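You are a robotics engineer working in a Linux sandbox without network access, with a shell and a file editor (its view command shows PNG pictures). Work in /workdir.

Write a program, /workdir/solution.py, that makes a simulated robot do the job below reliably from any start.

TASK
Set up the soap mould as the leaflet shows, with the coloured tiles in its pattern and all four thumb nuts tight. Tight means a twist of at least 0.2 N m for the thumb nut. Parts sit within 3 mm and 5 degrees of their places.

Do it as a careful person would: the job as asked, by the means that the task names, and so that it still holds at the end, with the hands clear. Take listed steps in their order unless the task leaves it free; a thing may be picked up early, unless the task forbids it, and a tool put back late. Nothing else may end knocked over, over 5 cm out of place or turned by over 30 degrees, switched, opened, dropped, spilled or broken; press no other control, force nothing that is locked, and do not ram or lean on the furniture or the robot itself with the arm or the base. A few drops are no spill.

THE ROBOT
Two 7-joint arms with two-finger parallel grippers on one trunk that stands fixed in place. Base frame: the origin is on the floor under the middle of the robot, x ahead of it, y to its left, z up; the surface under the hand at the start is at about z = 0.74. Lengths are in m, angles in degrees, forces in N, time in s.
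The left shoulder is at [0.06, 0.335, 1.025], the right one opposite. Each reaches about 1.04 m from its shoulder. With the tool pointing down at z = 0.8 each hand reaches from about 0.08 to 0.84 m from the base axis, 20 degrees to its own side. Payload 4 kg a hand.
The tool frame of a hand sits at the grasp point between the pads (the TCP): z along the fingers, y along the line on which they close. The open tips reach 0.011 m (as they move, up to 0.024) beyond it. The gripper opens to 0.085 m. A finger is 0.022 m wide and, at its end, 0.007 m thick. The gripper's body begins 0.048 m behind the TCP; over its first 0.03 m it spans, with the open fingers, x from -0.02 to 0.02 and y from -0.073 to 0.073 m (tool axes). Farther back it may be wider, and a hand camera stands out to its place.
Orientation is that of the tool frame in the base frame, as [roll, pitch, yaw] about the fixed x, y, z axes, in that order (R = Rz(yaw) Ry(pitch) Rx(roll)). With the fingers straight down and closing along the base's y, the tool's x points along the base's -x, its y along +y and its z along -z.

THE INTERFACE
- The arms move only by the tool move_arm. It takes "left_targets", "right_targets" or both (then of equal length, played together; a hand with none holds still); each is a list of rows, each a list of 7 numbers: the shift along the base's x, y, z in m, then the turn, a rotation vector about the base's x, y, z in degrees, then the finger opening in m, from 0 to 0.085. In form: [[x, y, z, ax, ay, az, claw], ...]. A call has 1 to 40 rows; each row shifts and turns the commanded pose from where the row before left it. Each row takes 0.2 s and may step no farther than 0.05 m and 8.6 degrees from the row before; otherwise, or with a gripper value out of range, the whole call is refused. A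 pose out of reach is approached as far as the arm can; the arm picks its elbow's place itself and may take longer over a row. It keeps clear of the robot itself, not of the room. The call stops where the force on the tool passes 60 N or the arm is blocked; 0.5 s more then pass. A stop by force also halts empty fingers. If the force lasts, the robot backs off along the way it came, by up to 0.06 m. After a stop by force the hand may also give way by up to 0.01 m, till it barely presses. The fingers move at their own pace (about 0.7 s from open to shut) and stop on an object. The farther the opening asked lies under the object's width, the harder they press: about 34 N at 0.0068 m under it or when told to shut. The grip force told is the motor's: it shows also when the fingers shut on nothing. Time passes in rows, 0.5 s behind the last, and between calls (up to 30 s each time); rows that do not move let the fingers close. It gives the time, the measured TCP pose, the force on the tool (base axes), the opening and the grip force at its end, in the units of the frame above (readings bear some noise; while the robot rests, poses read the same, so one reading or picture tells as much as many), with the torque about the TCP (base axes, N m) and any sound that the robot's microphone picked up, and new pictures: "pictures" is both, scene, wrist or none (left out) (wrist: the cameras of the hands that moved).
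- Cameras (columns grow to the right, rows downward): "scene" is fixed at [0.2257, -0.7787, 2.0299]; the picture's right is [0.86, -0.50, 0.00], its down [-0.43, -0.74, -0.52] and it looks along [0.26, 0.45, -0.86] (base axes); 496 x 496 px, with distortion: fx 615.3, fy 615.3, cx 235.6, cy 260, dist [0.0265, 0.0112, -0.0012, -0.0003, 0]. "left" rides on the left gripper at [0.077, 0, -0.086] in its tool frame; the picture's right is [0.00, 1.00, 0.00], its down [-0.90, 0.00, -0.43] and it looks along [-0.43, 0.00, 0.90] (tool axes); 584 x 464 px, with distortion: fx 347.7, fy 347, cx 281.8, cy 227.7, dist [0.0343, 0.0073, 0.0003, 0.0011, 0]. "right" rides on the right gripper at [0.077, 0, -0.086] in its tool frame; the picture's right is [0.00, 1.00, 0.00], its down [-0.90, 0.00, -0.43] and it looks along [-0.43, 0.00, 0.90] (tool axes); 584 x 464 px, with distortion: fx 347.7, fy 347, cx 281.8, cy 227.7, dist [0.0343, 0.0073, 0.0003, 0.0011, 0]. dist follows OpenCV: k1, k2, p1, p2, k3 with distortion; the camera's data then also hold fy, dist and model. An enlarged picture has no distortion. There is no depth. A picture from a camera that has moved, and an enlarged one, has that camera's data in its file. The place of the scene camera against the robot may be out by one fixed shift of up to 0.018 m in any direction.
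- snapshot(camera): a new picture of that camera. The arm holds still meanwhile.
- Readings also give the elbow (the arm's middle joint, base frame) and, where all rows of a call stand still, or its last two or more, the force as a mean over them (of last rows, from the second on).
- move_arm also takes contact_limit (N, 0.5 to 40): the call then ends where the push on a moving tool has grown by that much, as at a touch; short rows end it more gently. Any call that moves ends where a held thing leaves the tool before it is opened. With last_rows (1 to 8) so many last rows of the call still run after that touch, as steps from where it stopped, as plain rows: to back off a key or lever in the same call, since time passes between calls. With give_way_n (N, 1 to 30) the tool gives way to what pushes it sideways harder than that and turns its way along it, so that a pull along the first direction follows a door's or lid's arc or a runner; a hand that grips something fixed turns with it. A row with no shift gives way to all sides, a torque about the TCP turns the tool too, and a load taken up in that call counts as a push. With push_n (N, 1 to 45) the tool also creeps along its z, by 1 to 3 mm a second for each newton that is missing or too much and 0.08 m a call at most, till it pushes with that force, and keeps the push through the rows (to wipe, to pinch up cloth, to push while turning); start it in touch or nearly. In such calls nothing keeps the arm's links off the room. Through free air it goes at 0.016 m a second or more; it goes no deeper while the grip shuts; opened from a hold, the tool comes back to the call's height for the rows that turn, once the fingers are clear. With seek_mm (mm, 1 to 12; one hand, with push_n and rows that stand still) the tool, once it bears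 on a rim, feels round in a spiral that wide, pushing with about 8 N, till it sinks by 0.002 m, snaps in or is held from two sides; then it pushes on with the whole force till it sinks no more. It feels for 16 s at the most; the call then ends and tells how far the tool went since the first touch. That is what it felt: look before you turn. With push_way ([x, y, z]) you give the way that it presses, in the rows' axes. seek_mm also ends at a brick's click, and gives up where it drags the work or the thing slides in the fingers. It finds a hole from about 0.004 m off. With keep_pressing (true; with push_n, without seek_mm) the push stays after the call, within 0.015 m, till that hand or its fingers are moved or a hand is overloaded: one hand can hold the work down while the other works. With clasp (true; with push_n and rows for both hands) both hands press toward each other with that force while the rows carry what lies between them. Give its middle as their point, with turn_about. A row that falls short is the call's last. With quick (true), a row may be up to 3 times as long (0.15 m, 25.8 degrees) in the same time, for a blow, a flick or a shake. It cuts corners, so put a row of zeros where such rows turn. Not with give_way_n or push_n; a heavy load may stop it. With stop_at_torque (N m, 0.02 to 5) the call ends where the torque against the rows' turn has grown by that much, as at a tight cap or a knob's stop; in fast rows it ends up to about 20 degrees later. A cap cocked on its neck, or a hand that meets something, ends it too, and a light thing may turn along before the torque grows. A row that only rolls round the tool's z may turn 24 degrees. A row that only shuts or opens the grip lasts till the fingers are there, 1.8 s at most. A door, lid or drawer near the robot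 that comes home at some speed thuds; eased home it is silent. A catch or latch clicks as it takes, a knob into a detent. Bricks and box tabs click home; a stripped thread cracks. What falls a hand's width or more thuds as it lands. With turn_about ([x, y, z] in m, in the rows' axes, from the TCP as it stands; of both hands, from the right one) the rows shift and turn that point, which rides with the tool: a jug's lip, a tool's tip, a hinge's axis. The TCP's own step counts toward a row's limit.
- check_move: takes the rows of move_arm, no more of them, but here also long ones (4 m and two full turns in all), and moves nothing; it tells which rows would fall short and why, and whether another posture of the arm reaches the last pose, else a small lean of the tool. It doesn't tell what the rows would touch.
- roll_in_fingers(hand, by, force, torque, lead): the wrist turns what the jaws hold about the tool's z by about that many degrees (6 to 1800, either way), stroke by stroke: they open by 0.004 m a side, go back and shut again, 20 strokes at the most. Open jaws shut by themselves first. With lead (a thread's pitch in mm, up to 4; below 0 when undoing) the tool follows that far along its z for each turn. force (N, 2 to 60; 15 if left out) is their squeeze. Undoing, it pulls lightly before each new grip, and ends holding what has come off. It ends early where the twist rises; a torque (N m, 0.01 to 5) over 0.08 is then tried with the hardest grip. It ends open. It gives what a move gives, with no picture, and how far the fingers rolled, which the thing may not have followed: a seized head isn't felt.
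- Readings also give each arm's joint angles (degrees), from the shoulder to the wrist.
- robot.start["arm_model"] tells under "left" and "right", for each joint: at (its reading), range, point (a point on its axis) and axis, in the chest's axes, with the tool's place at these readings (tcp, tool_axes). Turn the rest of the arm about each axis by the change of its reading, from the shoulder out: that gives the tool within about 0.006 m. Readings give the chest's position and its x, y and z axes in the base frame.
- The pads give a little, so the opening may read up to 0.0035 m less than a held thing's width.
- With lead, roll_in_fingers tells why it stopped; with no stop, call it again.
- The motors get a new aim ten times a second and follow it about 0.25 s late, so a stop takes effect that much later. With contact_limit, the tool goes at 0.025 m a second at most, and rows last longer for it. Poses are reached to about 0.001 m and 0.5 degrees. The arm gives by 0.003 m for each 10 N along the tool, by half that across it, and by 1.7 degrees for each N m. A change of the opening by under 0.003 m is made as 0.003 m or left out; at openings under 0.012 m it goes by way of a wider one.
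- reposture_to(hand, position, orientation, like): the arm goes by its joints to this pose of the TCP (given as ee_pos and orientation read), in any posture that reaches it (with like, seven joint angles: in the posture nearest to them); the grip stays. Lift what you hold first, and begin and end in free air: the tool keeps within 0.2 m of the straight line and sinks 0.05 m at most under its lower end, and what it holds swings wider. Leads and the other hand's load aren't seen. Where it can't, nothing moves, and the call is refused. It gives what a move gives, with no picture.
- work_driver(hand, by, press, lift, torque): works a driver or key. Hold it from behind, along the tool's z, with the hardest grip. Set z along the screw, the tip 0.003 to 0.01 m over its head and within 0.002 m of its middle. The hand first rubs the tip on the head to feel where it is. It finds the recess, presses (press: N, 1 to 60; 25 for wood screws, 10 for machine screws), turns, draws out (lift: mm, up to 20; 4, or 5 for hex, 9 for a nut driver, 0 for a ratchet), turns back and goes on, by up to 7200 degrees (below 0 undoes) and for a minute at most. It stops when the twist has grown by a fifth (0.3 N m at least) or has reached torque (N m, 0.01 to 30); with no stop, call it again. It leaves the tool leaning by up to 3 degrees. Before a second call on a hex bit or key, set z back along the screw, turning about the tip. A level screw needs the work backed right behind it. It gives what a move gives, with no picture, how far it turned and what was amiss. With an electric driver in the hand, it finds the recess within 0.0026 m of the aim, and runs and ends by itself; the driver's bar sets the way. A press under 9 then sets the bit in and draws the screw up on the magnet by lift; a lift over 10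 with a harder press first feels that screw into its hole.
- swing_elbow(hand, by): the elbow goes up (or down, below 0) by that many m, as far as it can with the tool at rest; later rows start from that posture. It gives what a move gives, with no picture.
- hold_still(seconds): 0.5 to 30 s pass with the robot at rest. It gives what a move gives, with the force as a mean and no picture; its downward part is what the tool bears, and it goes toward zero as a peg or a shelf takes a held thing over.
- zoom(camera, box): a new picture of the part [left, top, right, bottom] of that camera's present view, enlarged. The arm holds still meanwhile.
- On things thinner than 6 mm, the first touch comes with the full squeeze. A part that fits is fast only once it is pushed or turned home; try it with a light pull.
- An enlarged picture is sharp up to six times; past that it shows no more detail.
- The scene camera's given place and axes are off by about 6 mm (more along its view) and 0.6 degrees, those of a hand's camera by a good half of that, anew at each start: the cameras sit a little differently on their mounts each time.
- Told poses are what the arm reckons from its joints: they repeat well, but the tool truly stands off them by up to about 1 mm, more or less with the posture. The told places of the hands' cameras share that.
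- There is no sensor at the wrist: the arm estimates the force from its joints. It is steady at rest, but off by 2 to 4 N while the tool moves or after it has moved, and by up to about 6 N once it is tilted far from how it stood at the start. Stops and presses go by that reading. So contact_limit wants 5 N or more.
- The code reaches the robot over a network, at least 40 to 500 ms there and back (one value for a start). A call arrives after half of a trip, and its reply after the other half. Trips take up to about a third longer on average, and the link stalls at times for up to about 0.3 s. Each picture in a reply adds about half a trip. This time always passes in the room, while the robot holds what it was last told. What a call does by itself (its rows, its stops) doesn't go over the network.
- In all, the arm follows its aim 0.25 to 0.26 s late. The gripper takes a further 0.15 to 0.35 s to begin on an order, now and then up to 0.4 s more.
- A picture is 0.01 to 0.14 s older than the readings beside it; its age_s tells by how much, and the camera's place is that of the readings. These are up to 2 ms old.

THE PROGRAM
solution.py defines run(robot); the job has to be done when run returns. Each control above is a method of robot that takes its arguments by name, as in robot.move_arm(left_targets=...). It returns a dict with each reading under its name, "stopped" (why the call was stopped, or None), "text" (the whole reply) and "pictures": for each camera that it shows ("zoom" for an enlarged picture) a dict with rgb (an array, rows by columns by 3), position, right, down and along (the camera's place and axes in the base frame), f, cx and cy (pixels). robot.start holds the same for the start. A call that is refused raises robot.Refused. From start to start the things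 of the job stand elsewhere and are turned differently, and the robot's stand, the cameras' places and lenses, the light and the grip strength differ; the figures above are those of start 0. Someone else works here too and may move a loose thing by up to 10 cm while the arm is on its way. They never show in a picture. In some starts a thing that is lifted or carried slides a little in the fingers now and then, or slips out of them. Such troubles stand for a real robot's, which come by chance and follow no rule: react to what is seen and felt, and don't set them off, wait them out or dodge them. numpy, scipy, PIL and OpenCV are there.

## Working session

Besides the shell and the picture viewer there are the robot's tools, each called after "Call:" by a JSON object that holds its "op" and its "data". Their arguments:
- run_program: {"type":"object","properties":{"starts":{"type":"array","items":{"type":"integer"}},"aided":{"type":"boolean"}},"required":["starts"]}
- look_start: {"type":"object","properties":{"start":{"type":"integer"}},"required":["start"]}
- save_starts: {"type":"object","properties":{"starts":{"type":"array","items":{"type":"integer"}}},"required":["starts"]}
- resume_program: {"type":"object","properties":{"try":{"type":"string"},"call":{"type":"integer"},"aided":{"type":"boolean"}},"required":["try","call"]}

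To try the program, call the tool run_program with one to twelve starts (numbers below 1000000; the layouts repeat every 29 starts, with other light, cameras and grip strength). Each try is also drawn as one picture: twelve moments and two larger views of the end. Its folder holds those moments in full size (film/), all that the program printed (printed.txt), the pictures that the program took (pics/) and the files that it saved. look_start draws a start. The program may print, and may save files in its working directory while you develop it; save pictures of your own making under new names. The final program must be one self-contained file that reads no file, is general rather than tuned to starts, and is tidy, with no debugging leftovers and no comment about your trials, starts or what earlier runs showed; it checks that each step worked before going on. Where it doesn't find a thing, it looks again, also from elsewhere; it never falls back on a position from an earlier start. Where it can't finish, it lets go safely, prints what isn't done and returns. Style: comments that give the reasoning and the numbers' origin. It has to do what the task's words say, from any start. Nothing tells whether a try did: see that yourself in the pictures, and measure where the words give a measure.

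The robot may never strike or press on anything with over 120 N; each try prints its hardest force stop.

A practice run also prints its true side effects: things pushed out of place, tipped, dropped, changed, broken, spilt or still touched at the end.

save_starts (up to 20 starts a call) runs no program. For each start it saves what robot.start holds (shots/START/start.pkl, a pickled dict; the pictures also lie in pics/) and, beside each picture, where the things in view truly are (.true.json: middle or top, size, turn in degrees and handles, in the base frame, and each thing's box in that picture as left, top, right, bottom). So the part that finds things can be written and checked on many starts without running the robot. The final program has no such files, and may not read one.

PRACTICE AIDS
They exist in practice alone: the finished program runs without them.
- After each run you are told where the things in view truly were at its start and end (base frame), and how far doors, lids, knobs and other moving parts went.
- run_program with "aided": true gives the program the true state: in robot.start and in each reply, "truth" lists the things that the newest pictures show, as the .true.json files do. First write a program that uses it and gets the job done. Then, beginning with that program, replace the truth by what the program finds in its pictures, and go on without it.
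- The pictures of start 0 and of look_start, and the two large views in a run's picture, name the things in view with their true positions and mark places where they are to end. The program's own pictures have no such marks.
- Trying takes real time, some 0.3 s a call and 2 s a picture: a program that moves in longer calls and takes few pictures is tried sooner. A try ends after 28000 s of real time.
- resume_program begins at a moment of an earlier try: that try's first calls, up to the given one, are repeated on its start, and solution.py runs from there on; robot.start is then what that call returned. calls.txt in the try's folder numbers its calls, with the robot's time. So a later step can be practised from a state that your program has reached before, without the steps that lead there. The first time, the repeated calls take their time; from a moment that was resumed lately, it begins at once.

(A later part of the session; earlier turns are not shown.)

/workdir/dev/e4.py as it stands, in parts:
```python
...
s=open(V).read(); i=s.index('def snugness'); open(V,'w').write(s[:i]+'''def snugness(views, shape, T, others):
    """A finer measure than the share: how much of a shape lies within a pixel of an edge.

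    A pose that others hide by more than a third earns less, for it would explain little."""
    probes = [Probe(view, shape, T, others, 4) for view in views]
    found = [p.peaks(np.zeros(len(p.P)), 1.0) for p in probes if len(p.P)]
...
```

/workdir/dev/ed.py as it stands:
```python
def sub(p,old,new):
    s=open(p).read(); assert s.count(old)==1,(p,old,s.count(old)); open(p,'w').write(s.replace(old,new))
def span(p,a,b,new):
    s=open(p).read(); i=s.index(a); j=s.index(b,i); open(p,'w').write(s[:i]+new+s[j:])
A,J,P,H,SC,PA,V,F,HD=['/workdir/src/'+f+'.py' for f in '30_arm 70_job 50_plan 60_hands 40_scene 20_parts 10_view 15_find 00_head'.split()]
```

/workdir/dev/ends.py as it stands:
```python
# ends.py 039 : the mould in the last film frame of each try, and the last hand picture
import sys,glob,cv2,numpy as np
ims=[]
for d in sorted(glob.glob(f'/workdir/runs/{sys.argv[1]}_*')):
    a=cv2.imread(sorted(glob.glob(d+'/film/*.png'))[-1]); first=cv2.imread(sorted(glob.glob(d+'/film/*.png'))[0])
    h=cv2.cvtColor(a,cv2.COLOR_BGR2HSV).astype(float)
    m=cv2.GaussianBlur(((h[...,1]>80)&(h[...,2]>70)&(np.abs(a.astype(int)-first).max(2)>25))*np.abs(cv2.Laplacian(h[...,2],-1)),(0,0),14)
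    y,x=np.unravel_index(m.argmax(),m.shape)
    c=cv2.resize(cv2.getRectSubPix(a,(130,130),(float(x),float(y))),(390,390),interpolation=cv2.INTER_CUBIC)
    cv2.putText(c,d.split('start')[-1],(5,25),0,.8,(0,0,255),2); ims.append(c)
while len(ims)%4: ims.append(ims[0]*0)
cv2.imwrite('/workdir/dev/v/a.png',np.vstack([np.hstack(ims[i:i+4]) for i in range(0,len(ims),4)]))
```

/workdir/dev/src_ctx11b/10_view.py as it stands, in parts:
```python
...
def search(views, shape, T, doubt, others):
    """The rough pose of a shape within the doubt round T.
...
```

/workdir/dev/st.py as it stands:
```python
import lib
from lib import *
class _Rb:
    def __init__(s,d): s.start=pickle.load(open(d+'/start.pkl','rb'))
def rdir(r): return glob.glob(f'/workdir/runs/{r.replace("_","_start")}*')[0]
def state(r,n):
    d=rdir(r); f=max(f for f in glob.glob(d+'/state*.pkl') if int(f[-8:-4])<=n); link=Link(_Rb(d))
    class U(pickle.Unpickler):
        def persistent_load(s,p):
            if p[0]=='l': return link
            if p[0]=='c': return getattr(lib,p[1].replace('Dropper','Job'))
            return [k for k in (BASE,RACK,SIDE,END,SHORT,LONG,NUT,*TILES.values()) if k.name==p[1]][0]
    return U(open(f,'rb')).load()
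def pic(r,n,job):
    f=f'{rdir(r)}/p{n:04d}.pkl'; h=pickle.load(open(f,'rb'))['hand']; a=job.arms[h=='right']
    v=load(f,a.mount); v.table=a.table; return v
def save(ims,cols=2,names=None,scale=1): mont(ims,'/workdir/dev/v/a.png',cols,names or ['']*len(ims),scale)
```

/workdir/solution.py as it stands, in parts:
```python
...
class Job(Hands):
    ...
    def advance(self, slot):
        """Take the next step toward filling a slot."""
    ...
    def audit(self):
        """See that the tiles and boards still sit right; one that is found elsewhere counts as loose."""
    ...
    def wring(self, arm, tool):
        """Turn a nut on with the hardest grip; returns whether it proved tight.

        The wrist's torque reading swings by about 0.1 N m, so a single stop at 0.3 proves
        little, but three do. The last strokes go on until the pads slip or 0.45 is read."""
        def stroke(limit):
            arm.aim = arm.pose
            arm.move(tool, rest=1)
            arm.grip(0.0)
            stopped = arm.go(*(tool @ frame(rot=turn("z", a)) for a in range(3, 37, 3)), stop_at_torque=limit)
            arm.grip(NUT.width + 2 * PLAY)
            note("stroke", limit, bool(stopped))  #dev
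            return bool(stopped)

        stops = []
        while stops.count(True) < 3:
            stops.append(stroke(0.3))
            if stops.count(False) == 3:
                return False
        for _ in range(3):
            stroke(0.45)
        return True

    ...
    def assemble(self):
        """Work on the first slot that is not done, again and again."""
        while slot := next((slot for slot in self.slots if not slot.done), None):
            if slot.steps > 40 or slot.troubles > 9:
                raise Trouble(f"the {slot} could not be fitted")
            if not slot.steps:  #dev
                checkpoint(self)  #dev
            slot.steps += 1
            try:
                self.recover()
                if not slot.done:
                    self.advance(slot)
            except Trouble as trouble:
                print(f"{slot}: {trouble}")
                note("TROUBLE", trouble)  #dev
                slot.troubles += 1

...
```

View /workdir/dev/v/a.png

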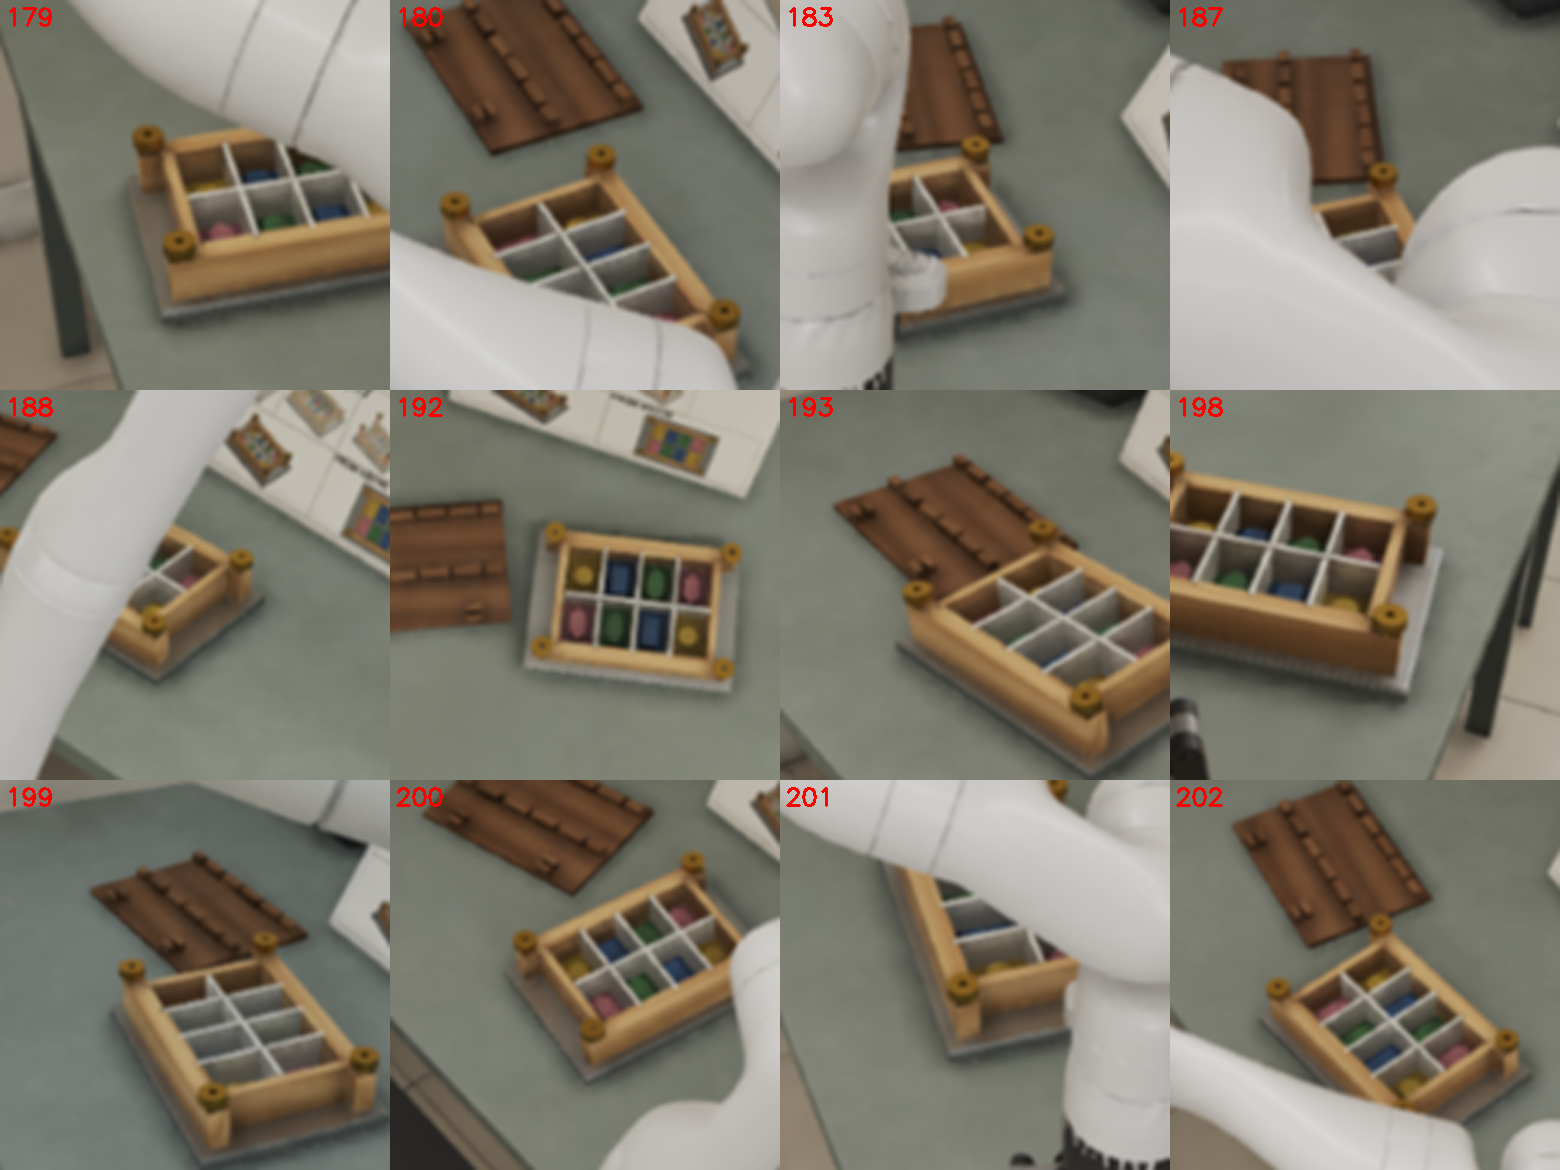

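```bash
cd /workdir/dev && python - <<'E'
import glob,re
for d in sorted(glob.glob('/workdir/runs/039_*')):
    out=[];cur=None;g=0;fail=False;mv=[]
    L=open(d+'/calls.log').read().split('\n')
    for i,l in enumerate(L):
        if '===== tighten' in l: cur=[0,'',None]; out.append(cur)
        elif '# rolled' in l: cur[0]+=float(l.split()[2])
        elif '# stroke' in l: cur[1]+=('T' if 'True' in l else 'f') if '0.3 ' in l else ('H' if 'True' in l else 's')
        elif '# seated thumb' in l and cur: cur[2]=eval(re.search(r'\[.*?\]',l)[0])[2]
        elif '# grip 0.02' in l: g=re.search(r' g([\d.]+)',L[i-1]); g=g and g[1]
        if 'not between' in l:
            at=eval(re.search(r'-> (\[.*?\])',L[i-1])[1]); n=next(x for x in L[i:] if 'located' in x and float(x.split()[4])>1.9); p=eval(re.search(r'\[.*?\]',n)[0]); mv.append(round(100*((at[0]-p[0])**2+(at[1]-p[1])**2)**.5))
    print(d[-3:],'g',g,' | '.join(f'{int(a)} {b} {c}' for a,b,c in out),' tile found cm away:',mv, L[-2][-18:])
E
```

```text
179 g 22.9 2163 TTTsss -1.12 | 2163 TfTTssH 0.29 | 2152 fTfTTsHs 0.27 | 2152 TTfTHss 0.03  tile found cm away: [] # real time 3398.9
180 g 40.9 2132 TTTHsH -0.7 | 2153 TTTHHH -0.62 | 2142 TTTHHH -0.31 | 2161 TTTHHH -0.63  tile found cm away: [9]  real time 3161.24
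183 g 39.1 2161 TTfTHHH -1.11 | 2142 TTTsHH -0.14 | 2169 TTTHHs -0.25 | 2162 TTTHHs -0.99  tile found cm away: [8]  real time 3233.32
187 g 43.5 2163 TTTHHH -0.16 | 2142 TTTHHH -0.27 | 2168 TTTssH -0.74 | 2173 TTTsHs -0.56  tile found cm away: [9]  real time 3376.33
188 g 37.8 2152 TTTsss -0.34 | 2162 TTTsHs -0.22 | 2173 TTTHHs -0.9 | 2158 TTTHHH 0.07  tile found cm away: []  real time 3004.99
192 g 23.1 2161 TTfTHss -0.51 | 2153 TTTsss -0.21 | 2408 TTfTHHs -0.18 | 2163 TTTsss -0.49  tile found cm away: [10] # real time 3368.7
193 g 31.6 2153 TTTsss -0.09 | 2171 TTfTsss 0.11 | 2174 TTTsss 0.15 | 2170 TTTsss -0.6  tile found cm away: [7]  real time 3583.24
198 g 35.5 2141 TTTHHH -0.89 | 2162 TTTHHH 0.33 | 2160 TTTHHH -0.44 | 2160 TTTHHH -0.57  tile found cm away: [10]  real time 3263.57
199 g 43.7 2132 TTTHHH -0.49 | 2146 TTTHHs -0.7 | 2132 TTTsHs 0.34 | 2163 TTTHHH 0.19  tile found cm away: [10]  real time 3087.63
200 g 44.5 2161 TTTHHH -1.25 | 2162 TTTHHH -0.32 | 2172 TTTHHH -0.01 | 2179 TTTHss 0.31  tile found cm away: []  real time 2985.57
201 g 32.8 2142 TTTsHs -0.15 | 2162 TTTHHs -0.19 | 2153 TTTHss -0.93 | 2132 TTTHsH -0.67  tile found cm away: []  real time 3012.96
202 g 21.5 2153 TfTTHss -0.4 | 2244 TTTsss -0.72 | 2153 TTTsss -0.6 | 2142 TTTsss 0.29  tile found cm away: []  real time 3220.31
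```

```bash
cd /workdir/dev && python - <<'E'
import glob,re,numpy as np
def Tz(l): return eval(re.search(r' T(\[.*?\])',l)[1])[2]
def yaw(l): return eval(re.search(r'-> \[.*?\] (\[.*?\])',l)[1])[2]
for r in (202,179,192,193,200):
    L=open(f'/workdir/runs/039_start{r}/calls.log').read().split('\n'); rows=[]
    for i,l in enumerate(L):
        if '===== tighten' in l: rows.append([])
        if '# stroke' in l: rows[-1].append((Tz(L[i-3]),Tz(L[i-2]),Tz(L[i-1]),yaw(L[i-2])-yaw(L[i-1])))
    print(r)
    for R in rows: print('   held-open',' '.join(f'{b-c:5.2f}' for a,b,c,y in R),' | held',' '.join(f'{b:5.2f}' for a,b,c,y in R))
E
grep -B4 "# stroke 0.45" ../runs/039_start202/calls.log | head -15 | cut -c1-260
```

```text
202
   held-open -0.10 -0.09 -0.10 -0.16 -0.02 -0.04 -0.15  | held -0.14 -0.11 -0.06 -0.08  0.25  0.08  0.03
   held-open  0.06  0.01 -0.05  0.19  0.32  0.24  | held  0.14  0.05  0.10  0.30  0.18  0.15
   held-open  0.02 -0.02 -0.03  0.11  0.18  0.23  | held  0.10  0.06 -0.07  0.22  0.27  0.20
   held-open  0.04 -0.17 -0.21  0.33  0.16  0.04  | held -0.01 -0.18 -0.20  0.31  0.22  0.11
179
   held-open -0.02 -0.16 -0.09  0.15  0.38  0.25  | held -0.21 -0.21 -0.25  0.01  0.22  0.10
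   held-open -0.11  0.10 -0.35 -0.21  0.22  0.26  0.01  | held -0.08  0.06 -0.35 -0.18  0.01  0.25  0.11
   held-open -0.03 -0.18  0.11 -0.15 -0.12  0.13 -0.01  0.01  | held -0.12 -0.18 -0.08 -0.22 -0.12 -0.01 -0.17 -0.02
   held-open -0.06 -0.09  0.25 -0.12 -0.07  0.11  0.27  | held -0.21 -0.10  0.02 -0.22 -0.09  0.03  0.04
192
   held-open -0.01 -0.06  0.26 -0.22 -0.14  0.19  0.24  | held -0.11 -0.21  0.12 -0.22 -0.14  0.18  0.22
   held-open -0.11 -0.12 -0.17  0.23  0.08  0.09  | held -0.16 -0.32 -0.30  0.17 -0.06 -0.10
   held-open -0.12 -0.13  0.16 -0.02  0.09 -0.08  0.14  | held -0.12 -0.25  0.00 -0.11  0.00 -0.15 -0.16
   held-open  0.01 -0.32 -0.03  0.06 -0.13  0.06  | held -0.08 -0.19 -0.08 -0.02 -0.12 -0.11
193
   held-open -0.09 -0.08 -0.13 -0.09  0.03  0.02  | held -0.15 -0.18 -0.11 -0.11  0.14 -0.12
   held-open -0.05 -0.07  0.26 -0.06  0.28  0.22  0.10  | held -0.06 -0.19  0.20  0.01  0.17  0.24 -0.03
   held-open -0.13 -0.08 -0.02  0.30  0.17  0.18  | held -0.24 -0.21 -0.16  0.32  0.11  0.09
   held-open -0.02 -0.12 -0.11  0.20  0.28  0.22  | held -0.04 -0.17 -0.08  0.10  0.16  0.11
200
   held-open -0.06 -0.34 -0.14 -0.17 -0.13 -0.16  | held -0.02 -0.33 -0.23 -0.14 -0.13 -0.09
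   held-open -0.15 -0.16 -0.17  0.02 -0.07 -0.06  | held -0.22 -0.33 -0.35 -0.08 -0.20 -0.10
   held-open -0.27 -0.12 -0.19 -0.10 -0.26 -0.13  | held -0.16 -0.15 -0.15 -0.05 -0.07  0.01
   held-open -0.08 -0.18 -0.09 -0.08  0.37  0.26  | held -0.18 -0.22 -0.09 -0.19  0.27  0.30
480 t=1070.2 move_arm {'right_targets': 2} -> [0.7242, -0.1552, 0.8216] [-179.8, 0.0, 7.0] F[-1.4, -0.4, 0.1] T[0.06, -0.38, 0.07] w0.0404 g0.1 q7=-8.0  
481 t=1071.4 move_arm {'right_targets': 1} -> [0.724, -0.1548, 0.8216] [-179.8, 0.0, 7.0] F[-0.9, 0.7, 0.2] T[0.0, -0.4, 0.09] w0.026 g20.4 q7=-8.0  {'left_mean force': [0.76, -0.29, 0.18], 'right_mean force': [-1.3, -0.03, 0.14]}
482 t=1074.1 move_arm {'right_targets': 12, 'stop_at_torque': 0.45} -> [0.7237, -0.1545, 0.8204] [-180.0, 0.1, -14.0] F[-2.4, -0.6, 0.2] T[0.22, -0.48, 0.25] w0.0256 g20.4 q7=-27.8 stopped in row 8 (right hand): the torque grew by the amount asked; the command
483 t=1075.3 move_arm {'right_targets': 1} -> [0.7238, -0.1545, 0.8206] [-180.0, 0.1, -13.9] F[-1.4, -0.7, -0.1] T[0.18, -0.45, 0.27] w0.0408 g0.1 q7=-27.8  {'left_mean force': [0.76, -0.33, 0.15], 'right_mean force': [-1.66, -0.62, -0.25]}
   # stroke 0.45 True
484 t=1076.7 move_arm {'right_targets': 4} -> [0.7238, -0.155, 0.8208] [179.9, 0.0, 7.2] F[-2.3, 1.1, 0.0] T[-0.18, -0.43, 0.06] w0.0404 g0.1 q7=-7.9  
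485 t=1077.9 move_arm {'right_targets': 1} -> [0.7238, -0.1545, 0.8208] [179.9, 0.0, 7.2] F[-2.2, 1.7, -0.1] T[-0.11, -0.52, 0.07] w0.026 g20.7 q7=-7.9  {'left_mean force': [0.78, -0.36, 0.15], 'right_mean force': [-2.43, 1.14, 0.04]}
486 t=1082.9 move_arm {'right_targets': 12, 'stop_at_torque': 0.45} -> [0.7244, -0.1549, 0.8199] [-179.9, 0.1, -28.6] F[-0.6, -0.5, -1.1] T[0.03, -0.55, 0.08] w0.0256 g20.5 q7=-41.4  
487 t=1084.8 move_arm {'right_targets': 1} -> [0.7242, -0.155, 0.8213] [-179.9, 0.1, -29.1] F[-1.6, 0.2, 1.0] T[-0.09, -0.64, 0.12] w0.0408 g0.1 q7=-41.9  {'left_mean force': [0.73, -0.35, 0.14], 'right_mean force': [-1.23, 0.05, -0.9]}
   # stroke 0.45 False
488 t=1086.6 move_arm {'right_targets': 6} -> [0.7237, -0.1549, 0.8213] [179.8, -0.2, 7.4] F[-1.2, 0.6, 0.3] T[0.04, -0.38, 0.01] w0.0408 g0.1 q7=-7.8  
489 t=1088.0 move_arm {'right_targets': 1} -> [0.7236, -0.1545, 0.8211] [179.8, -0.1, 7.4] F[-0.9, 0.9, 0.1] T[-0.04, -0.37, 0.01] w0.026 g20.7 q7=-7.8  {'left_mean force': [0.29, 0.01, 0.18], 'right_mean force': [-1.32, 0.68, 0.25]}
490 t=1092.6 move_arm {'right_targets': 12, 'stop_at_torque': 0.45} -> [0.7244, -0.1549, 0.82] [-179.9, -0.2, -28.8] F[-0.6, -0.1, -1.2] T[0.08, -0.46, 0.03] w0.0256 g20.6 q7=-41.7  
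491 t=1094.5 move_arm {'right_targets': 1} -> [0.7242, -0.1549, 0.8211] [-180.0, -0.2, -28.9] F[-1.5, 1.5, 1.0] T[-0.19, -0.45, 0.18] w0.0408 g0.1 q7=-41.7  {'left_mean force': [0.32, 0.04, 0.19], 'right_mean force': [-1.3, 0.97, -0.28]}
   # stroke 0.45 False
```

```bash
cd /workdir/dev && python - <<'E'
import glob,re,numpy as np
def Tz(l): return eval(re.search(r' T(\[.*?\])',l)[1])[2]
def yaw(l): return eval(re.search(r'-> \[.*?\] (\[.*?\])',l)[1])[2]
S={}
for d in sorted(glob.glob('/workdir/runs/039_*')):
    L=open(d+'/calls.log').read().split('\n'); rows=[]
    for i,l in enumerate(L):
        if '===== tighten' in l: rows.append([])
        if '# stroke' in l:
            k=('T' if 'True' in l else 'f') if '0.3 ' in l else ('H' if 'True' in l else 's'); m=re.search(r'in row (\d+)',L[i-2]); g=float(re.search(r' g([\d.]+)',L[i-2])[1])
            rows[-1].append(f"{k}{(yaw(L[i-3])-yaw(L[i-2])+20)%360-20:.1f}")
            S.setdefault((k,'weak' if g<26 else 'mid' if g<37 else 'strong'),[]).append(Tz(L[i-2])-Tz(L[i-1]))
    if d[-3:] in('202','179','193','198','200','199'): print(d[-3:],g,' | '.join(' '.join(R) for R in rows))
for k in sorted(S): print(k,len(S[k]),np.mean(S[k]).round(2),(np.std(S[k])/len(S[k])**.5).round(2))
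E
cat t_knurl.py | head -40; cat main5.py | head -60; ls ../runs | grep -E "^02[23]"
```

```text
179 23.0 T23.3 T21.2 T24.4 s35.4 s35.6 s35.5 | T11.6 f36.0 T8.7 T10.2 s35.5 s35.4 H15.6 | f35.6 T15.3 f35.6 T14.7 T14.9 s35.8 H19.1 s35.5 | T2.5 T2.5 f35.5 T27.3 H2.5 s35.3 s35.6
193 32.0 T11.8 T12.8 T12.6 s35.9 s35.9 s35.7 | T1.6 T26.7 f36.0 T3.3 s35.5 s35.6 s35.7 | T1.3 T2.1 T6.4 s35.2 s35.7 s35.5 | T22.0 T19.8 T17.7 s35.5 s35.7 s35.6
198 35.3 T1.8 T0.5 T0.6 H2.6 H5.4 H3.5 | T9.2 T5.6 T6.7 H10.1 H10.5 H10.4 | T7.0 T9.9 T6.8 H9.9 H6.0 H7.6 | T3.0 T9.9 T8.2 H15.6 H21.7 H22.6
199 43.2 T18.8 T22.2 T0.7 H24.6 H24.7 H2.3 | T2.4 T1.3 T1.8 H2.8 H5.3 s35.8 | T13.8 T15.4 T26.2 s35.7 H2.6 s35.5 | T6.0 T6.3 T4.1 H8.3 H8.3 H10.9
200 45.0 T6.5 T5.1 T7.2 H8.2 H11.0 H9.4 | T2.1 T0.9 T1.1 H3.5 H5.1 H3.4 | T3.3 T4.6 T4.2 H6.8 H6.3 H7.7 | T26.3 T6.8 T0.6 H28.6 s35.0 s35.2
202 20.8 T15.1 f35.9 T13.7 T8.3 H21.0 s35.8 s36.2 | T32.5 T1.7 T4.4 s35.7 s35.7 s35.9 | T7.8 T6.3 T7.7 s35.3 s35.4 s35.6 | T21.3 T19.5 T19.3 s35.7 s35.5 s36.0
('H', 'mid') 18 -0.05 0.02
('H', 'strong') 53 -0.09 0.01
('H', 'weak') 7 -0.03 0.03
('T', 'mid') 36 -0.12 0.01
('T', 'strong') 72 -0.12 0.01
('T', 'weak') 36 -0.1 0.02
('f', 'mid') 1 0.26 0.0
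('f', 'strong') 1 0.38 0.0
('f', 'weak') 7 0.11 0.05
('s', 'mid') 18 0.15 0.03
('s', 'strong') 19 0.22 0.03
('s', 'weak') 29 0.15 0.02
from st import *
ims=[]
for r in sys.argv[1:]:
    ns=[int(l.split()[0]) for l in open(rdir(r)+'/calls.log') if ' zoom ' in l and l[0].isdigit()]
    job=state(r,ns[0]); out=[]
    for n in ns:
        p=pickle.load(open(f'{rdir(r)}/p{n:04d}.pkl','rb')); p['rgb']=cv2.imdecode(p['png'],1)
        v=View(p,frame(p['position'],np.c_[p['right'],p['down'],p['along']]))
        nut=[q for q in job.parts if q.kind is NUT and q.seat is not None][0]
        T=nut.pose; g=v.log[...,0]
        # rectify at top level
        xs=np.arange(-30,30,.1); X,Y=np.meshgrid(xs,xs); px=v.pixels(put(T,np.stack([X,Y,15+0*X],-1)*MM))
        im=sample(v.rgb,px); G=cv2.GaussianBlur(np.log(im+25).sum(2),(0,0),1.5)
        hole=(np.hypot(X,Y)<4.6)*1.0; inner=np.hypot(X,Y)<3.3; ker=np.where(inner,-1/inner.sum(),hole/(hole.sum()-inner.sum()))[250:350,250:350]
        c=cv2.filter2D(G,-1,ker.astype(np.float32))[180:420,180:420]; cy,cx=np.array(np.unravel_index(c.argmax(),c.shape))+180
        a=np.arange(1120)*np.pi/560; b=None
        for dx in range(-8,9,2):
          for dy in range(-8,9,2):
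            for R in range(116,136,2):
                prof=sample(G,np.c_[cx+dx+R*np.cos(a),cy+dy+R*np.sin(a)]); F=np.fft.rfft(prof)[28]
                if b is None or abs(F)>b[0]: b=abs(F),np.degrees(np.angle(F))/28,R
        # reference: long straight edges
        im2=np.log(sample(v.rgb,v.pixels(put(T,np.stack([X,Y,0*X],-1)*MM)))+25).sum(2); im2=cv2.GaussianBlur(im2,(0,0),2); gy,gx=np.gradient(im2)
        m=(np.hypot(gx,gy)>0.02)&v.inside(v.pixels(put(T,np.stack([X,Y,0*X],-1)*MM)),10); ang=wrap(np.degrees(np.arctan2(gy,gx)),90)[m]; ang=ang[np.abs(ang)<6]
        out.append((n,round(float(b[1]),1),round(float(np.median(ang)),1)))
        if r==sys.argv[1]: ims.append(im[cy-150:cy+150,cx-150:cx+150].astype(np.uint8))
    print(r,out)
save(ims,7,scale=.8)

def run(robot):
    job=Job(robot); job.survey()
    side=job.slots[9]; nut=[s for s in job.slots if s.kind is NUT and s.seats[0][1,3]<0][0]
    job.fill(side); job.advance(nut)
    checkpoint(job)
    job.fill(nut); checkpoint(job)
    part=nut.part; _,arm,grip=job.fitting_grips(part,nut)[0]
    T=job.base.pose@job.fitting(arm,part,grip,nut)[1]@grip.tool
    job.travel(arm,raised(T),0.04); job.sight_base([arm.look()]); T=job.base.pose@job.fitting(arm,part,grip,nut)[1]@grip.tool
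    yaw=lambda: float(arm.reading('orientation')[2])
    def sweep(n,claw,tq,**k):
        y=yaw(); st=arm.play([[0,0,0,0,0,-3,claw]]*n,stop_at_torque=tq,**k)
        return (tq,(st or '')[-90:-50],round(wrap(y-yaw()),1),round(float(arm.reading('ft_torque')[2]),2),float(arm.reading('contact_force')[2]))
    def zoom(): arm.link.call('zoom',camera=arm.hand,box=[222,240,342,360])
    def back(P,c): arm.aim=arm.pose; arm.go(P,claw=c,rest=1)
    back(T,.04); zoom()
    for tq in (.15,.2,.25,.3,.35,.4):
        r=[]
        for k in range(2): arm.grip(0); r.append(sweep(10,0,tq)); arm.grip(.04); back(T,.04)
        note('grip',r); zoom()
    top=shifted(T,UP*(0.0125+tip_depth(.014)-tip_depth(.026)+.003))
    back(top,.04); arm.grip(.014)
    for F in (25,42):
      for tq in (.15,.2,.25,.3,.35,.4,.5):
        r=[]
        for k in range(2):
            arm.go(rest=1,push_n=F); z=arm.pose[2,3]
            r.append(sweep(10,.014,tq,push_n=F)); back(shifted(arm.pose,UP*.004),.014); back(top,.014)
        note('press',F,(top[2,3]-z)*1e3,r)
        if tq in (.25,.35,.5):
            arm.grip(.04); back(T,.04); zoom(); back(top,.04); arm.grip(.014)
    back(raised(T),.04)
022_start53
022_start55
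023_start55
```

```bash
cd /workdir/dev && grep -il "crack" ../runs/039_*/calls.log; python - <<'E'
from ed import *
sub(J,'''        little, but three do. The last strokes go on until the pads slip or 0.45 is read."""
        def stroke(limit):
''','''        little, but three do. After a stop the hand swings back a little, so the last strokes
        have none: they go on until the pads slip, at 0.28 to 0.5 N m by the grip's strength."""
        def stroke(**limit):
''')
sub(J,"for a in range(3, 37, 3)), stop_at_torque=limit)","for a in range(3, 37, 3)), **limit)")
sub(J,"stops.append(stroke(0.3))","stops.append(stroke(stop_at_torque=0.3))")
sub(J,"            stroke(0.45)\n","            stroke()\n")
sub(J,'''                    self.advance(slot)
            except Trouble as trouble:''','''                    self.advance(slot)
                if all(s.done for s in self.slots):
                    self.audit()
            except Trouble as trouble:''')
E
cat > fin <<'E'
#!/bin/sh
cd /workdir; cat src/[0-8]*.py | grep -v '#dev *$' > solution.py; python -m py_compile solution.py && rm -rf __pycache__
E
chmod +x fin; ./fin; cd ..; wc solution.py; grep -nE "note\(|\bS\(|checkpoint|#dev|open\(|pickle|truth" solution.py; awk 'length>120{print FILENAME": "FNR": "length}' solution.py; python -m pyflakes solution.py 2>&1 | head; sed -n 1,400p solution.py
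```

```text
  2361  16060 119911 solution.py
solution.py: 353: 121
solution.py: 491: 125
solution.py: 892: 126
solution.py: 1492: 122
solution.py: 1498: 122
solution.py: 1575: 124
solution.py: 1579: 123
solution.py: 1648: 121
solution.py: 2231: 121
solution.py: 2318: 124
python3.13: No module named pyflakes
import contextlib
import copy
import functools
import itertools

import cv2
import numpy as np
from scipy import ndimage
from scipy.spatial import ConvexHull
from scipy.spatial.transform import Rotation

MM = 0.001
UP = np.array([0.0, 0.0, 1.0])
HANDS = ("left", "right")
CORNERS = np.array(list(itertools.product((-1, 1), repeat=3)))
LATTICE = np.array(list(itertools.product(np.linspace(-1, 1, 5), repeat=3)))


# ------------------------------------------------------------------ frames

def frame(pos=(0, 0, 0), rot=None):
    """A rigid pose as a 4 x 4 matrix."""
    T = np.eye(4)
    T[:3, 3] = pos
    if rot is not None:
        T[:3, :3] = rot
    return T


def turn(axis, degrees):
    """Rotation matrix about a named axis or a unit vector."""
    if isinstance(axis, str):
        axis = np.eye(3)["xyz".index(axis)]
    return cv2.Rodrigues(np.asarray(axis, float) * np.radians(degrees))[0]


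def flat(x, y, z, yaw):
    """Pose of a thing that stands upright."""
    return frame((x, y, z), turn("z", yaw))


def nudge(d):
    """Pose from a shift (m) and a rotation vector (rad)."""
    return frame(d[:3], Rotation.from_rotvec(d[3:]).as_matrix())


def gap(A, B):
    """The nudge that leads from A to B, in the axes of A."""
    D = inv(A) @ B
    return np.r_[D[:3, 3], Rotation.from_matrix(D[:3, :3]).as_rotvec()]


def inv(T):
    return frame(-T[:3, :3].T @ T[:3, 3], T[:3, :3].T)


def put(T, points):
    return np.asarray(points, float) @ T[:3, :3].T + T[:3, 3]


def shifted(T, d):
    return frame(T[:3, 3] + d, T[:3, :3])


def heading(T):
    return np.degrees(np.arctan2(T[1, 0], T[0, 0]))


def wrap(degrees, period=360.0):
    return (degrees + period / 2) % period - period / 2


def unit(v):
    return v / np.maximum(np.linalg.norm(v, axis=-1, keepdims=True), 1e-12)


def norm(v):
    return float(np.linalg.norm(v))


def spread(mm, degrees):
    """Six tolerances of a pose, in m and rad, from mm and degrees."""
    return np.r_[np.broadcast_to(mm, 3) * MM, np.radians(np.broadcast_to(degrees, 3))]


# ---------------------------------------------------------------- pictures

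class View:
    """One picture with the pose (x right, y down, z along) and lens of its camera."""

    def __init__(self, picture, pose, fingers=(), table=np.zeros(3)):
        self.pose = pose
        self.fingers = fingers     # boxes of the hand that hide a part of the picture
        self.table = table         # the tone that the table top has in this camera
        self.rgb = np.asarray(picture["rgb"], np.float32)
        self.size = np.array(self.rgb.shape[1::-1])
        self.f = np.array([picture["f"], picture.get("fy", picture["f"])])
        self.c = np.array([picture["cx"], picture["cy"]])
        self.dist = np.asarray(picture.get("dist", np.zeros(5)), float)
        # Edges are found in log colour, so that shade and sunlight count alike.
        self.log = cv2.GaussianBlur(np.log(self.rgb + 25.0), (0, 0), 0.7)
        red, green, blue = np.moveaxis(np.log(cv2.GaussianBlur(self.rgb, (0, 0), 0.8) + 4), -1, 0)
        self.own_tone = np.dstack([red - green, blue - green, green])

    @property
    def eye(self):
        return self.pose[:3, 3]

    @property
    def tone(self):
        """Log of red to green, of blue to green and of green, counted from the table's."""
        return self.own_tone - np.float32(self.table)

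    def covered(self, boxes):
        """The pixels that some boxes, or the fingers, cover."""
        mask = np.zeros(self.rgb.shape[:2], np.uint8)
        for T, half in [*boxes, *self.fingers]:
            # Only the part of a box that lies in front of the camera counts.
            points = put(T, LATTICE * half)
            at = self.pixels(points[put(inv(self.pose), points)[:, 2] > 0.02])
            if len(at):
                cv2.fillConvexPoly(mask, cv2.convexHull(np.rint(at).astype(np.int32)), 1)
        return mask > 0

    def bend(self, xy):
        k1, k2, p1, p2, k3 = self.dist
        x, y = xy[..., 0], xy[..., 1]
        r2 = np.minimum(x * x + y * y, 4.0)
        k = 1 + r2 * (k1 + r2 * (k2 + r2 * k3))
        return np.stack([x * k + 2 * p1 * x * y + p2 * (r2 + 2 * x * x),
                         y * k + p1 * (r2 + 2 * y * y) + 2 * p2 * x * y], -1)

    def pixels(self, points, pose=None):
        q = put(inv(self.pose if pose is None else pose), points)
        return self.bend(q[..., :2] / np.maximum(q[..., 2:], 1e-3)) * self.f + self.c

    def rays(self, pixels):
        want = (np.asarray(pixels, float) - self.c) / self.f
        xy = want.copy()
        for _ in range(5):
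            xy += want - self.bend(xy)
        return unit(np.concatenate([xy, np.ones_like(xy[..., :1])], -1)) @ self.pose[:3, :3].T

    def on_level(self, pixels, z):
        d = self.rays(pixels)
        return self.eye + d * ((z - self.eye[2]) / np.minimum(d[..., 2:], -1e-3))

    def inside(self, pixels, margin=0):
        return ((pixels >= margin) & (pixels <= self.size - 1 - margin)).all(-1)

    def sees(self, points, boxes=(), margin=0):
        """Which points lie in the picture with no box (pose, half size) in front."""
        points = np.asarray(points, float)
        ok = self.inside(self.pixels(points), margin)
        for T, half in [*boxes, *self.fingers]:
            back = inv(T)
            o = put(back, self.eye)
            d = put(back, points) - o
            d = np.where(np.abs(d) < 1e-9, 1e-9, d)
            a, b = (-half - o) / d, (half - o) / d
            enter, leave = np.minimum(a, b).max(-1), np.maximum(a, b).min(-1)
            ok &= ~((enter < leave) & (enter < 1) & (leave > 0))
        return ok


def sample(image, pixels):
    """Bilinear lookup of an image at an array (..., 2) of pixels; a mask is 0 beyond its rim."""
    flat_ = np.asarray(pixels, np.float32).reshape(-1, 2)
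    n, width = len(flat_), 1024
    grid = np.zeros((-(-max(n, 1) // width) * width, 2), np.float32)
    grid[:n] = flat_
    out = cv2.remap(image, grid.reshape(-1, width, 2), None, cv2.INTER_LINEAR,
                    borderMode=cv2.BORDER_REPLICATE if image.ndim == 3 else cv2.BORDER_CONSTANT)
    return out.reshape(-1, *image.shape[2:])[:n].reshape(*np.shape(pixels)[:-1], *image.shape[2:])


# ------------------------------------------------------- edge models and fit

def box(low, high):
    """A box as its pose and half size, from two opposite corners in mm."""
    low, high = np.array(low) * MM, np.array(high) * MM
    return frame((low + high) / 2), np.abs(high - low) / 2


def moved(T, boxes, grow=0.0):
    return [(T @ B, half + grow) for B, half in boxes]


def grown(boxes, by):
    return moved(np.eye(4), boxes, by)


def lowest(boxes):
    return min(T[2, 3] - np.abs(T[2, :3]) @ half for T, half in boxes)


def clearance(these, those):
    """Least distance between two sets of boxes along their separating axes; below 0 they cut."""
    if not len(these) or not len(those):
        return np.inf
    pairs = np.array(list(itertools.product(range(len(these)), range(len(those))))).T
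    (A, a), (B, b) = [[np.array(column)[k] for column in zip(*boxes)]
                      for boxes, k in zip((these, those), pairs)]
    u, v = A[:, :3, :3].transpose(0, 2, 1), B[:, :3, :3].transpose(0, 2, 1)
    axes = np.concatenate([u, v, unit(np.cross(u[:, :, None], v[:, None]).reshape(-1, 9, 3))], 1)
    apart = (np.abs(axes @ (A - B)[:, :3, 3:]) - np.abs(axes @ A[:, :3, :3]) @ a[..., None]
             - np.abs(axes @ B[:, :3, :3]) @ b[..., None])[..., 0]
    return float(np.where(np.abs(axes).sum(2) > 0.5, apart, -np.inf).max(1).min())


class Shape:
    """A thing as points on its edges and as solid boxes. It is drawn in mm and kept in m."""

    def __init__(self, step, slack=1.5):
        self.step = step            # between the points
        self.slack = slack          # how far (px) an edge may show from its true place
        self.points, self.tangents, self.faces = np.zeros((3, 0, 3))
        self.boxes, self.posts = [], []

    def add(self, points, tangents, faces=(0, 0, 0)):
        """faces: the normal of a wall that has to face the camera for the point to show."""
        self.points = np.r_[self.points, points * MM]
        self.tangents = np.r_[self.tangents, np.broadcast_to(tangents, points.shape)]
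        self.faces = np.r_[self.faces, np.broadcast_to(faces, points.shape)]

    def line(self, a, b, face=(0, 0, 0), step=None):
        a, b = np.array(a, float), np.array(b, float)
        n = max(2, round(norm(b - a) / (step or self.step)))
        self.add(a + (b - a) * ((np.arange(n) + 0.5) / n)[:, None], unit(b - a), face)

    def loop(self, corners, z, wall=0):
        """A level outline, anticlockwise; wall=1 for the foot of a wall, -1 for that of a pit."""
        for a, b in zip(corners, np.roll(corners, -1, 0)):
            self.line((*a, z), (*b, z), wall * np.array([b[1] - a[1], a[0] - b[0], 0]))

    def ring(self, x, y, z, rx, ry=None, n=24, wall=0):
        a = (np.arange(n) + 0.5) * 2 * np.pi / n
        c, s, ry = np.cos(a), np.sin(a), ry or rx
        self.add(np.c_[x + rx * c, y + ry * s, z + 0 * a], unit(np.c_[-rx * s, ry * c, 0 * a]),
                 unit(np.c_[ry * c, rx * s, 0 * a]) * wall)

    def prism(self, corners, low, high, axis=2):
        """All edges of an outline that is drawn out along an axis."""
        for a, b in zip(np.array(corners, float), np.roll(np.array(corners, float), -1, 0)):
            for level in (low, high):
                self.line(np.insert(a, axis, level), np.insert(b, axis, level))
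            self.line(np.insert(a, axis, low), np.insert(a, axis, high))

    def solid(self, low, high):
        self.boxes.append(box(low, high))

    def post(self, x, y, z0, z1, radius):
        """An upright cylinder: its outline depends on where it is seen from."""
        self.posts.append(np.array([x, y, z0, z1, radius]) * MM)

    def joined(self, members):
        """This shape together with others, given as (shape, pose in this one's frame)."""
        whole = Shape(self.step)
        whole.posts = self.posts
        for shape, T in [(self, np.eye(4)), *members]:
            whole.add(put(T, shape.points) / MM, shape.tangents @ T[:3, :3].T, shape.faces @ T[:3, :3].T)
            whole.boxes += moved(T, shape.boxes)
        return whole

    def shown(self, view, T, others=(), margin=3):
        """The edge points (own frame) and their tangents that a view shows."""
        eye = put(inv(T), view.eye)
        keep = ((eye - self.points) * self.faces).sum(1) >= 0
        P, D = [self.points[keep]], [self.tangents[keep]]
        for x, y, z0, z1, radius in self.posts:
            side = unit(np.array([eye[1] - y, x - eye[0], 0.0])) * radius
            z = np.arange(z0 + MM, z1, 2 * MM)
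            for s in (side, -side):
                P.append(np.c_[x + s[0] + 0 * z, y + s[1] + 0 * z, z])
                D.append(np.tile(UP, (len(z), 1)))
        P, D = np.concatenate(P), np.concatenate(D)
        # An edge that points at the camera has no direction in the picture.
        ok = np.abs((unit(P - eye) * D).sum(1)) < 0.97
        # The boxes are taken a little small, or they would hide their own edges.
        ok &= view.sees(put(T, P), [*moved(T, self.boxes, -0.15 * MM), *others], margin)
        return P[ok], D[ok]


def rectangle(hx, hy, x=0.0, y=0.0):
    return np.array([(x - hx, y - hy), (x + hx, y - hy), (x + hx, y + hy), (x - hx, y + hy)])


class Probe:
    """Edge strength across the expected edges of a shape in one view.

    strength[i, k] belongs to point i, (k - half) half-pixels along its normal."""

    def __init__(self, view, shape, T, others, reach):
        self.view, self.half = view, int(2 * reach)
        self.P, D = shape.shown(view, T, others)
        self.at = view.pixels(put(T, self.P))
        along = unit(view.pixels(put(T, self.P + 1e-4 * D)) - self.at)
        self.normal = np.c_[-along[:, 1], along[:, 0]]
        t = np.arange(-self.half - 1, self.half + 2) / 2
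        grid = (self.at[:, None, None] + self.normal[:, None, None] * t[:, None, None]
                + along[:, None, None] * np.array([-2.0, -1, 0, 1, 2])[:, None])
        profile = sample(view.log, grid).mean(2)
        self.strength = np.linalg.norm(profile[:, 2:] - profile[:, :-2], axis=-1)
        self.strength *= view.inside(grid[:, 1:-1, 2], 1)

    def offsets(self, T, camera=None):
        """How far (px) the points move across their edges when the part stands at T."""
        return ((self.view.pixels(put(T, self.P), camera) - self.at) * self.normal).sum(1)

    def slopes(self, T):
        here = self.offsets(T)
        return np.stack([self.offsets(T @ nudge(d)) - here for d in np.eye(6) * 1e-5], 1) / 1e-5

    def peaks(self, expected, window):
        """Place (px) and weight of the best edge within a window of the expected places."""
        s = self.strength
        t = (np.arange(1, s.shape[1] - 1) - self.half) / 2
        low, mid, high = s[:, :-2], s[:, 1:-1], s[:, 2:]
        worth = (np.sqrt(mid) * ((mid >= low) & (mid > high))
                 * np.exp(-0.5 * ((t - expected[:, None]) / window) ** 2))
        i, k = np.arange(len(s)), worth.argmax(1)
        a, b, c = low[i, k], mid[i, k], high[i, k]
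        place = t[k] + 0.25 * (a - c) / np.minimum(a - 2 * b + c, -1e-9)
        # Grain gives slopes up to about 0.012 per pixel; clear edges give 0.06 and more.
        return place, np.clip((b - 0.012) / 0.05, 0, 1) * (worth[i, k] > 0)


def search(views, shape, T, doubt, others):
    """The rough pose of a shape within the doubt round T.

    Neighbouring edges look alike, so all are matched at once: random poses are drawn
    ever closer round the best ones, and rated on ever less blurred profiles."""
    span = norm(doubt[:3]) + doubt[3:].max() * np.abs(shape.points).max()
    rng = np.random.default_rng(0)
    tries, best = rng.uniform(-1, 1, (1500, 6)), np.zeros((1, 6))
    # A short edge lies on its profiles only once the long ones are matched: hence two passes.
    for widths in ((0.16, 0.08), (0.08, 0.04, 0.02)):
        centre, there = best[0], T @ nudge(best[0] * doubt)
        probes = [Probe(v, shape, there, others, min(1.3 * span * v.f[0] / max(norm(T[:3, 3] - v.eye), 0.08) + 3, 70))
                  for v in views]
        probes = [(p, p.slopes(there) * doubt) for p in probes if len(p.P)]
        for width in widths:
            score = np.zeros(len(tries))
            for p, J in probes:
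                blur = max(1.0, 0.8 * width * np.sqrt((J ** 2).sum(1).mean()))
                s = ndimage.gaussian_filter1d(np.sqrt(np.minimum(p.strength, 0.15)), blur, axis=1)
                s -= np.median(s, 1, keepdims=True)
                s[:, [0, -1]] = 0
                k = np.clip(np.rint(2 * (tries - centre) @ J.T).astype(int) + p.half, 0, 2 * p.half)
                score += s[np.arange(len(s)), k].sum(1)
            best = tries[np.argsort(-score)[:25]]
            near = np.repeat(best, 20, 0) + rng.normal(0, width * 0.7, (500, 6))
            alone = [np.where(axis, value, best[0]) for axis in np.eye(6)[doubt > 0] for value in np.linspace(-1, 1, 33)]
            tries = np.r_[best, np.clip(near, -1.2, 1.2), alone]
    return T @ nudge(best[0] * doubt)


def fit(views, shape, T, doubt, others=(), wide=True):
    """Pose of a shape near T whose edges match the views best.

    doubt: how far each of the six pose values (own axes) may be off; 0 holds it fixed.
    wide: search all of that range first. Returns the pose, the share of its shown edge
    points that lie on an edge of the picture, and the count of those points."""
    start, free = T, np.flatnonzero(doubt > 0)
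    if wide:
        T = search(views, shape, T, doubt, others)
    for windows in ((3.0, 2.0, 1.5), (1.5, 1.0, 1.0)):
        probes = [p for p in (Probe(v, shape, T, others, 8) for v in views) if len(p.P)]
        if not probes:
            return start, 0.0, 0
        J = np.concatenate([p.slopes(T) for p in probes])[:, free] * doubt[free]
        for window in windows:
            now = [p.offsets(T) for p in probes]
            found = [p.peaks(e, window) for p, e in zip(probes, now)]
            miss = np.concatenate([f[0] - e for f, e in zip(found, now)])
            clear = np.concatenate([f[1] for f in found])
            # Errors of neighbouring points go together: they count as 2 px each.
            w = clear / (1 + (miss / window) ** 2) ** 2 / 2.0 ** 2
            off = gap(start, T)[free] / doubt[free]
            d = np.zeros(6)
            d[free] = doubt[free] * np.linalg.solve((J.T * w) @ J + np.eye(len(free)),
                                                    (J.T * w) @ miss - off)
            T = T @ nudge(d)
    return T, float(np.mean((np.abs(miss) < shape.slack) & (clear > 0.15))), len(miss)


def snugness(views, shape, T, others):
    """A finer measure than the share: how much of a shape lies within a pixel of an edge.

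    A pose that others hide by more than a third earns less, for it would explain little."""
    probes = [Probe(view, shape, T, others, 4) for view in views]
    found = [p.peaks(np.zeros(len(p.P)), 1.0) for p in probes if len(p.P)]
    count = max(sum(len(p.P) for p in probes), sum(len(shape.shown(view, T)[0]) for view in views) / 1.5, 80)
    return sum(((np.abs(miss) < 1) & (clear > 0.15)).sum() for miss, clear in found) / count


# --------------------------------------------------------- finding by colour

# Hue, its half width (degrees) and least saturation of each material. They are counted from
# the table's tone, which takes out the cast of the camera and of the light.
```

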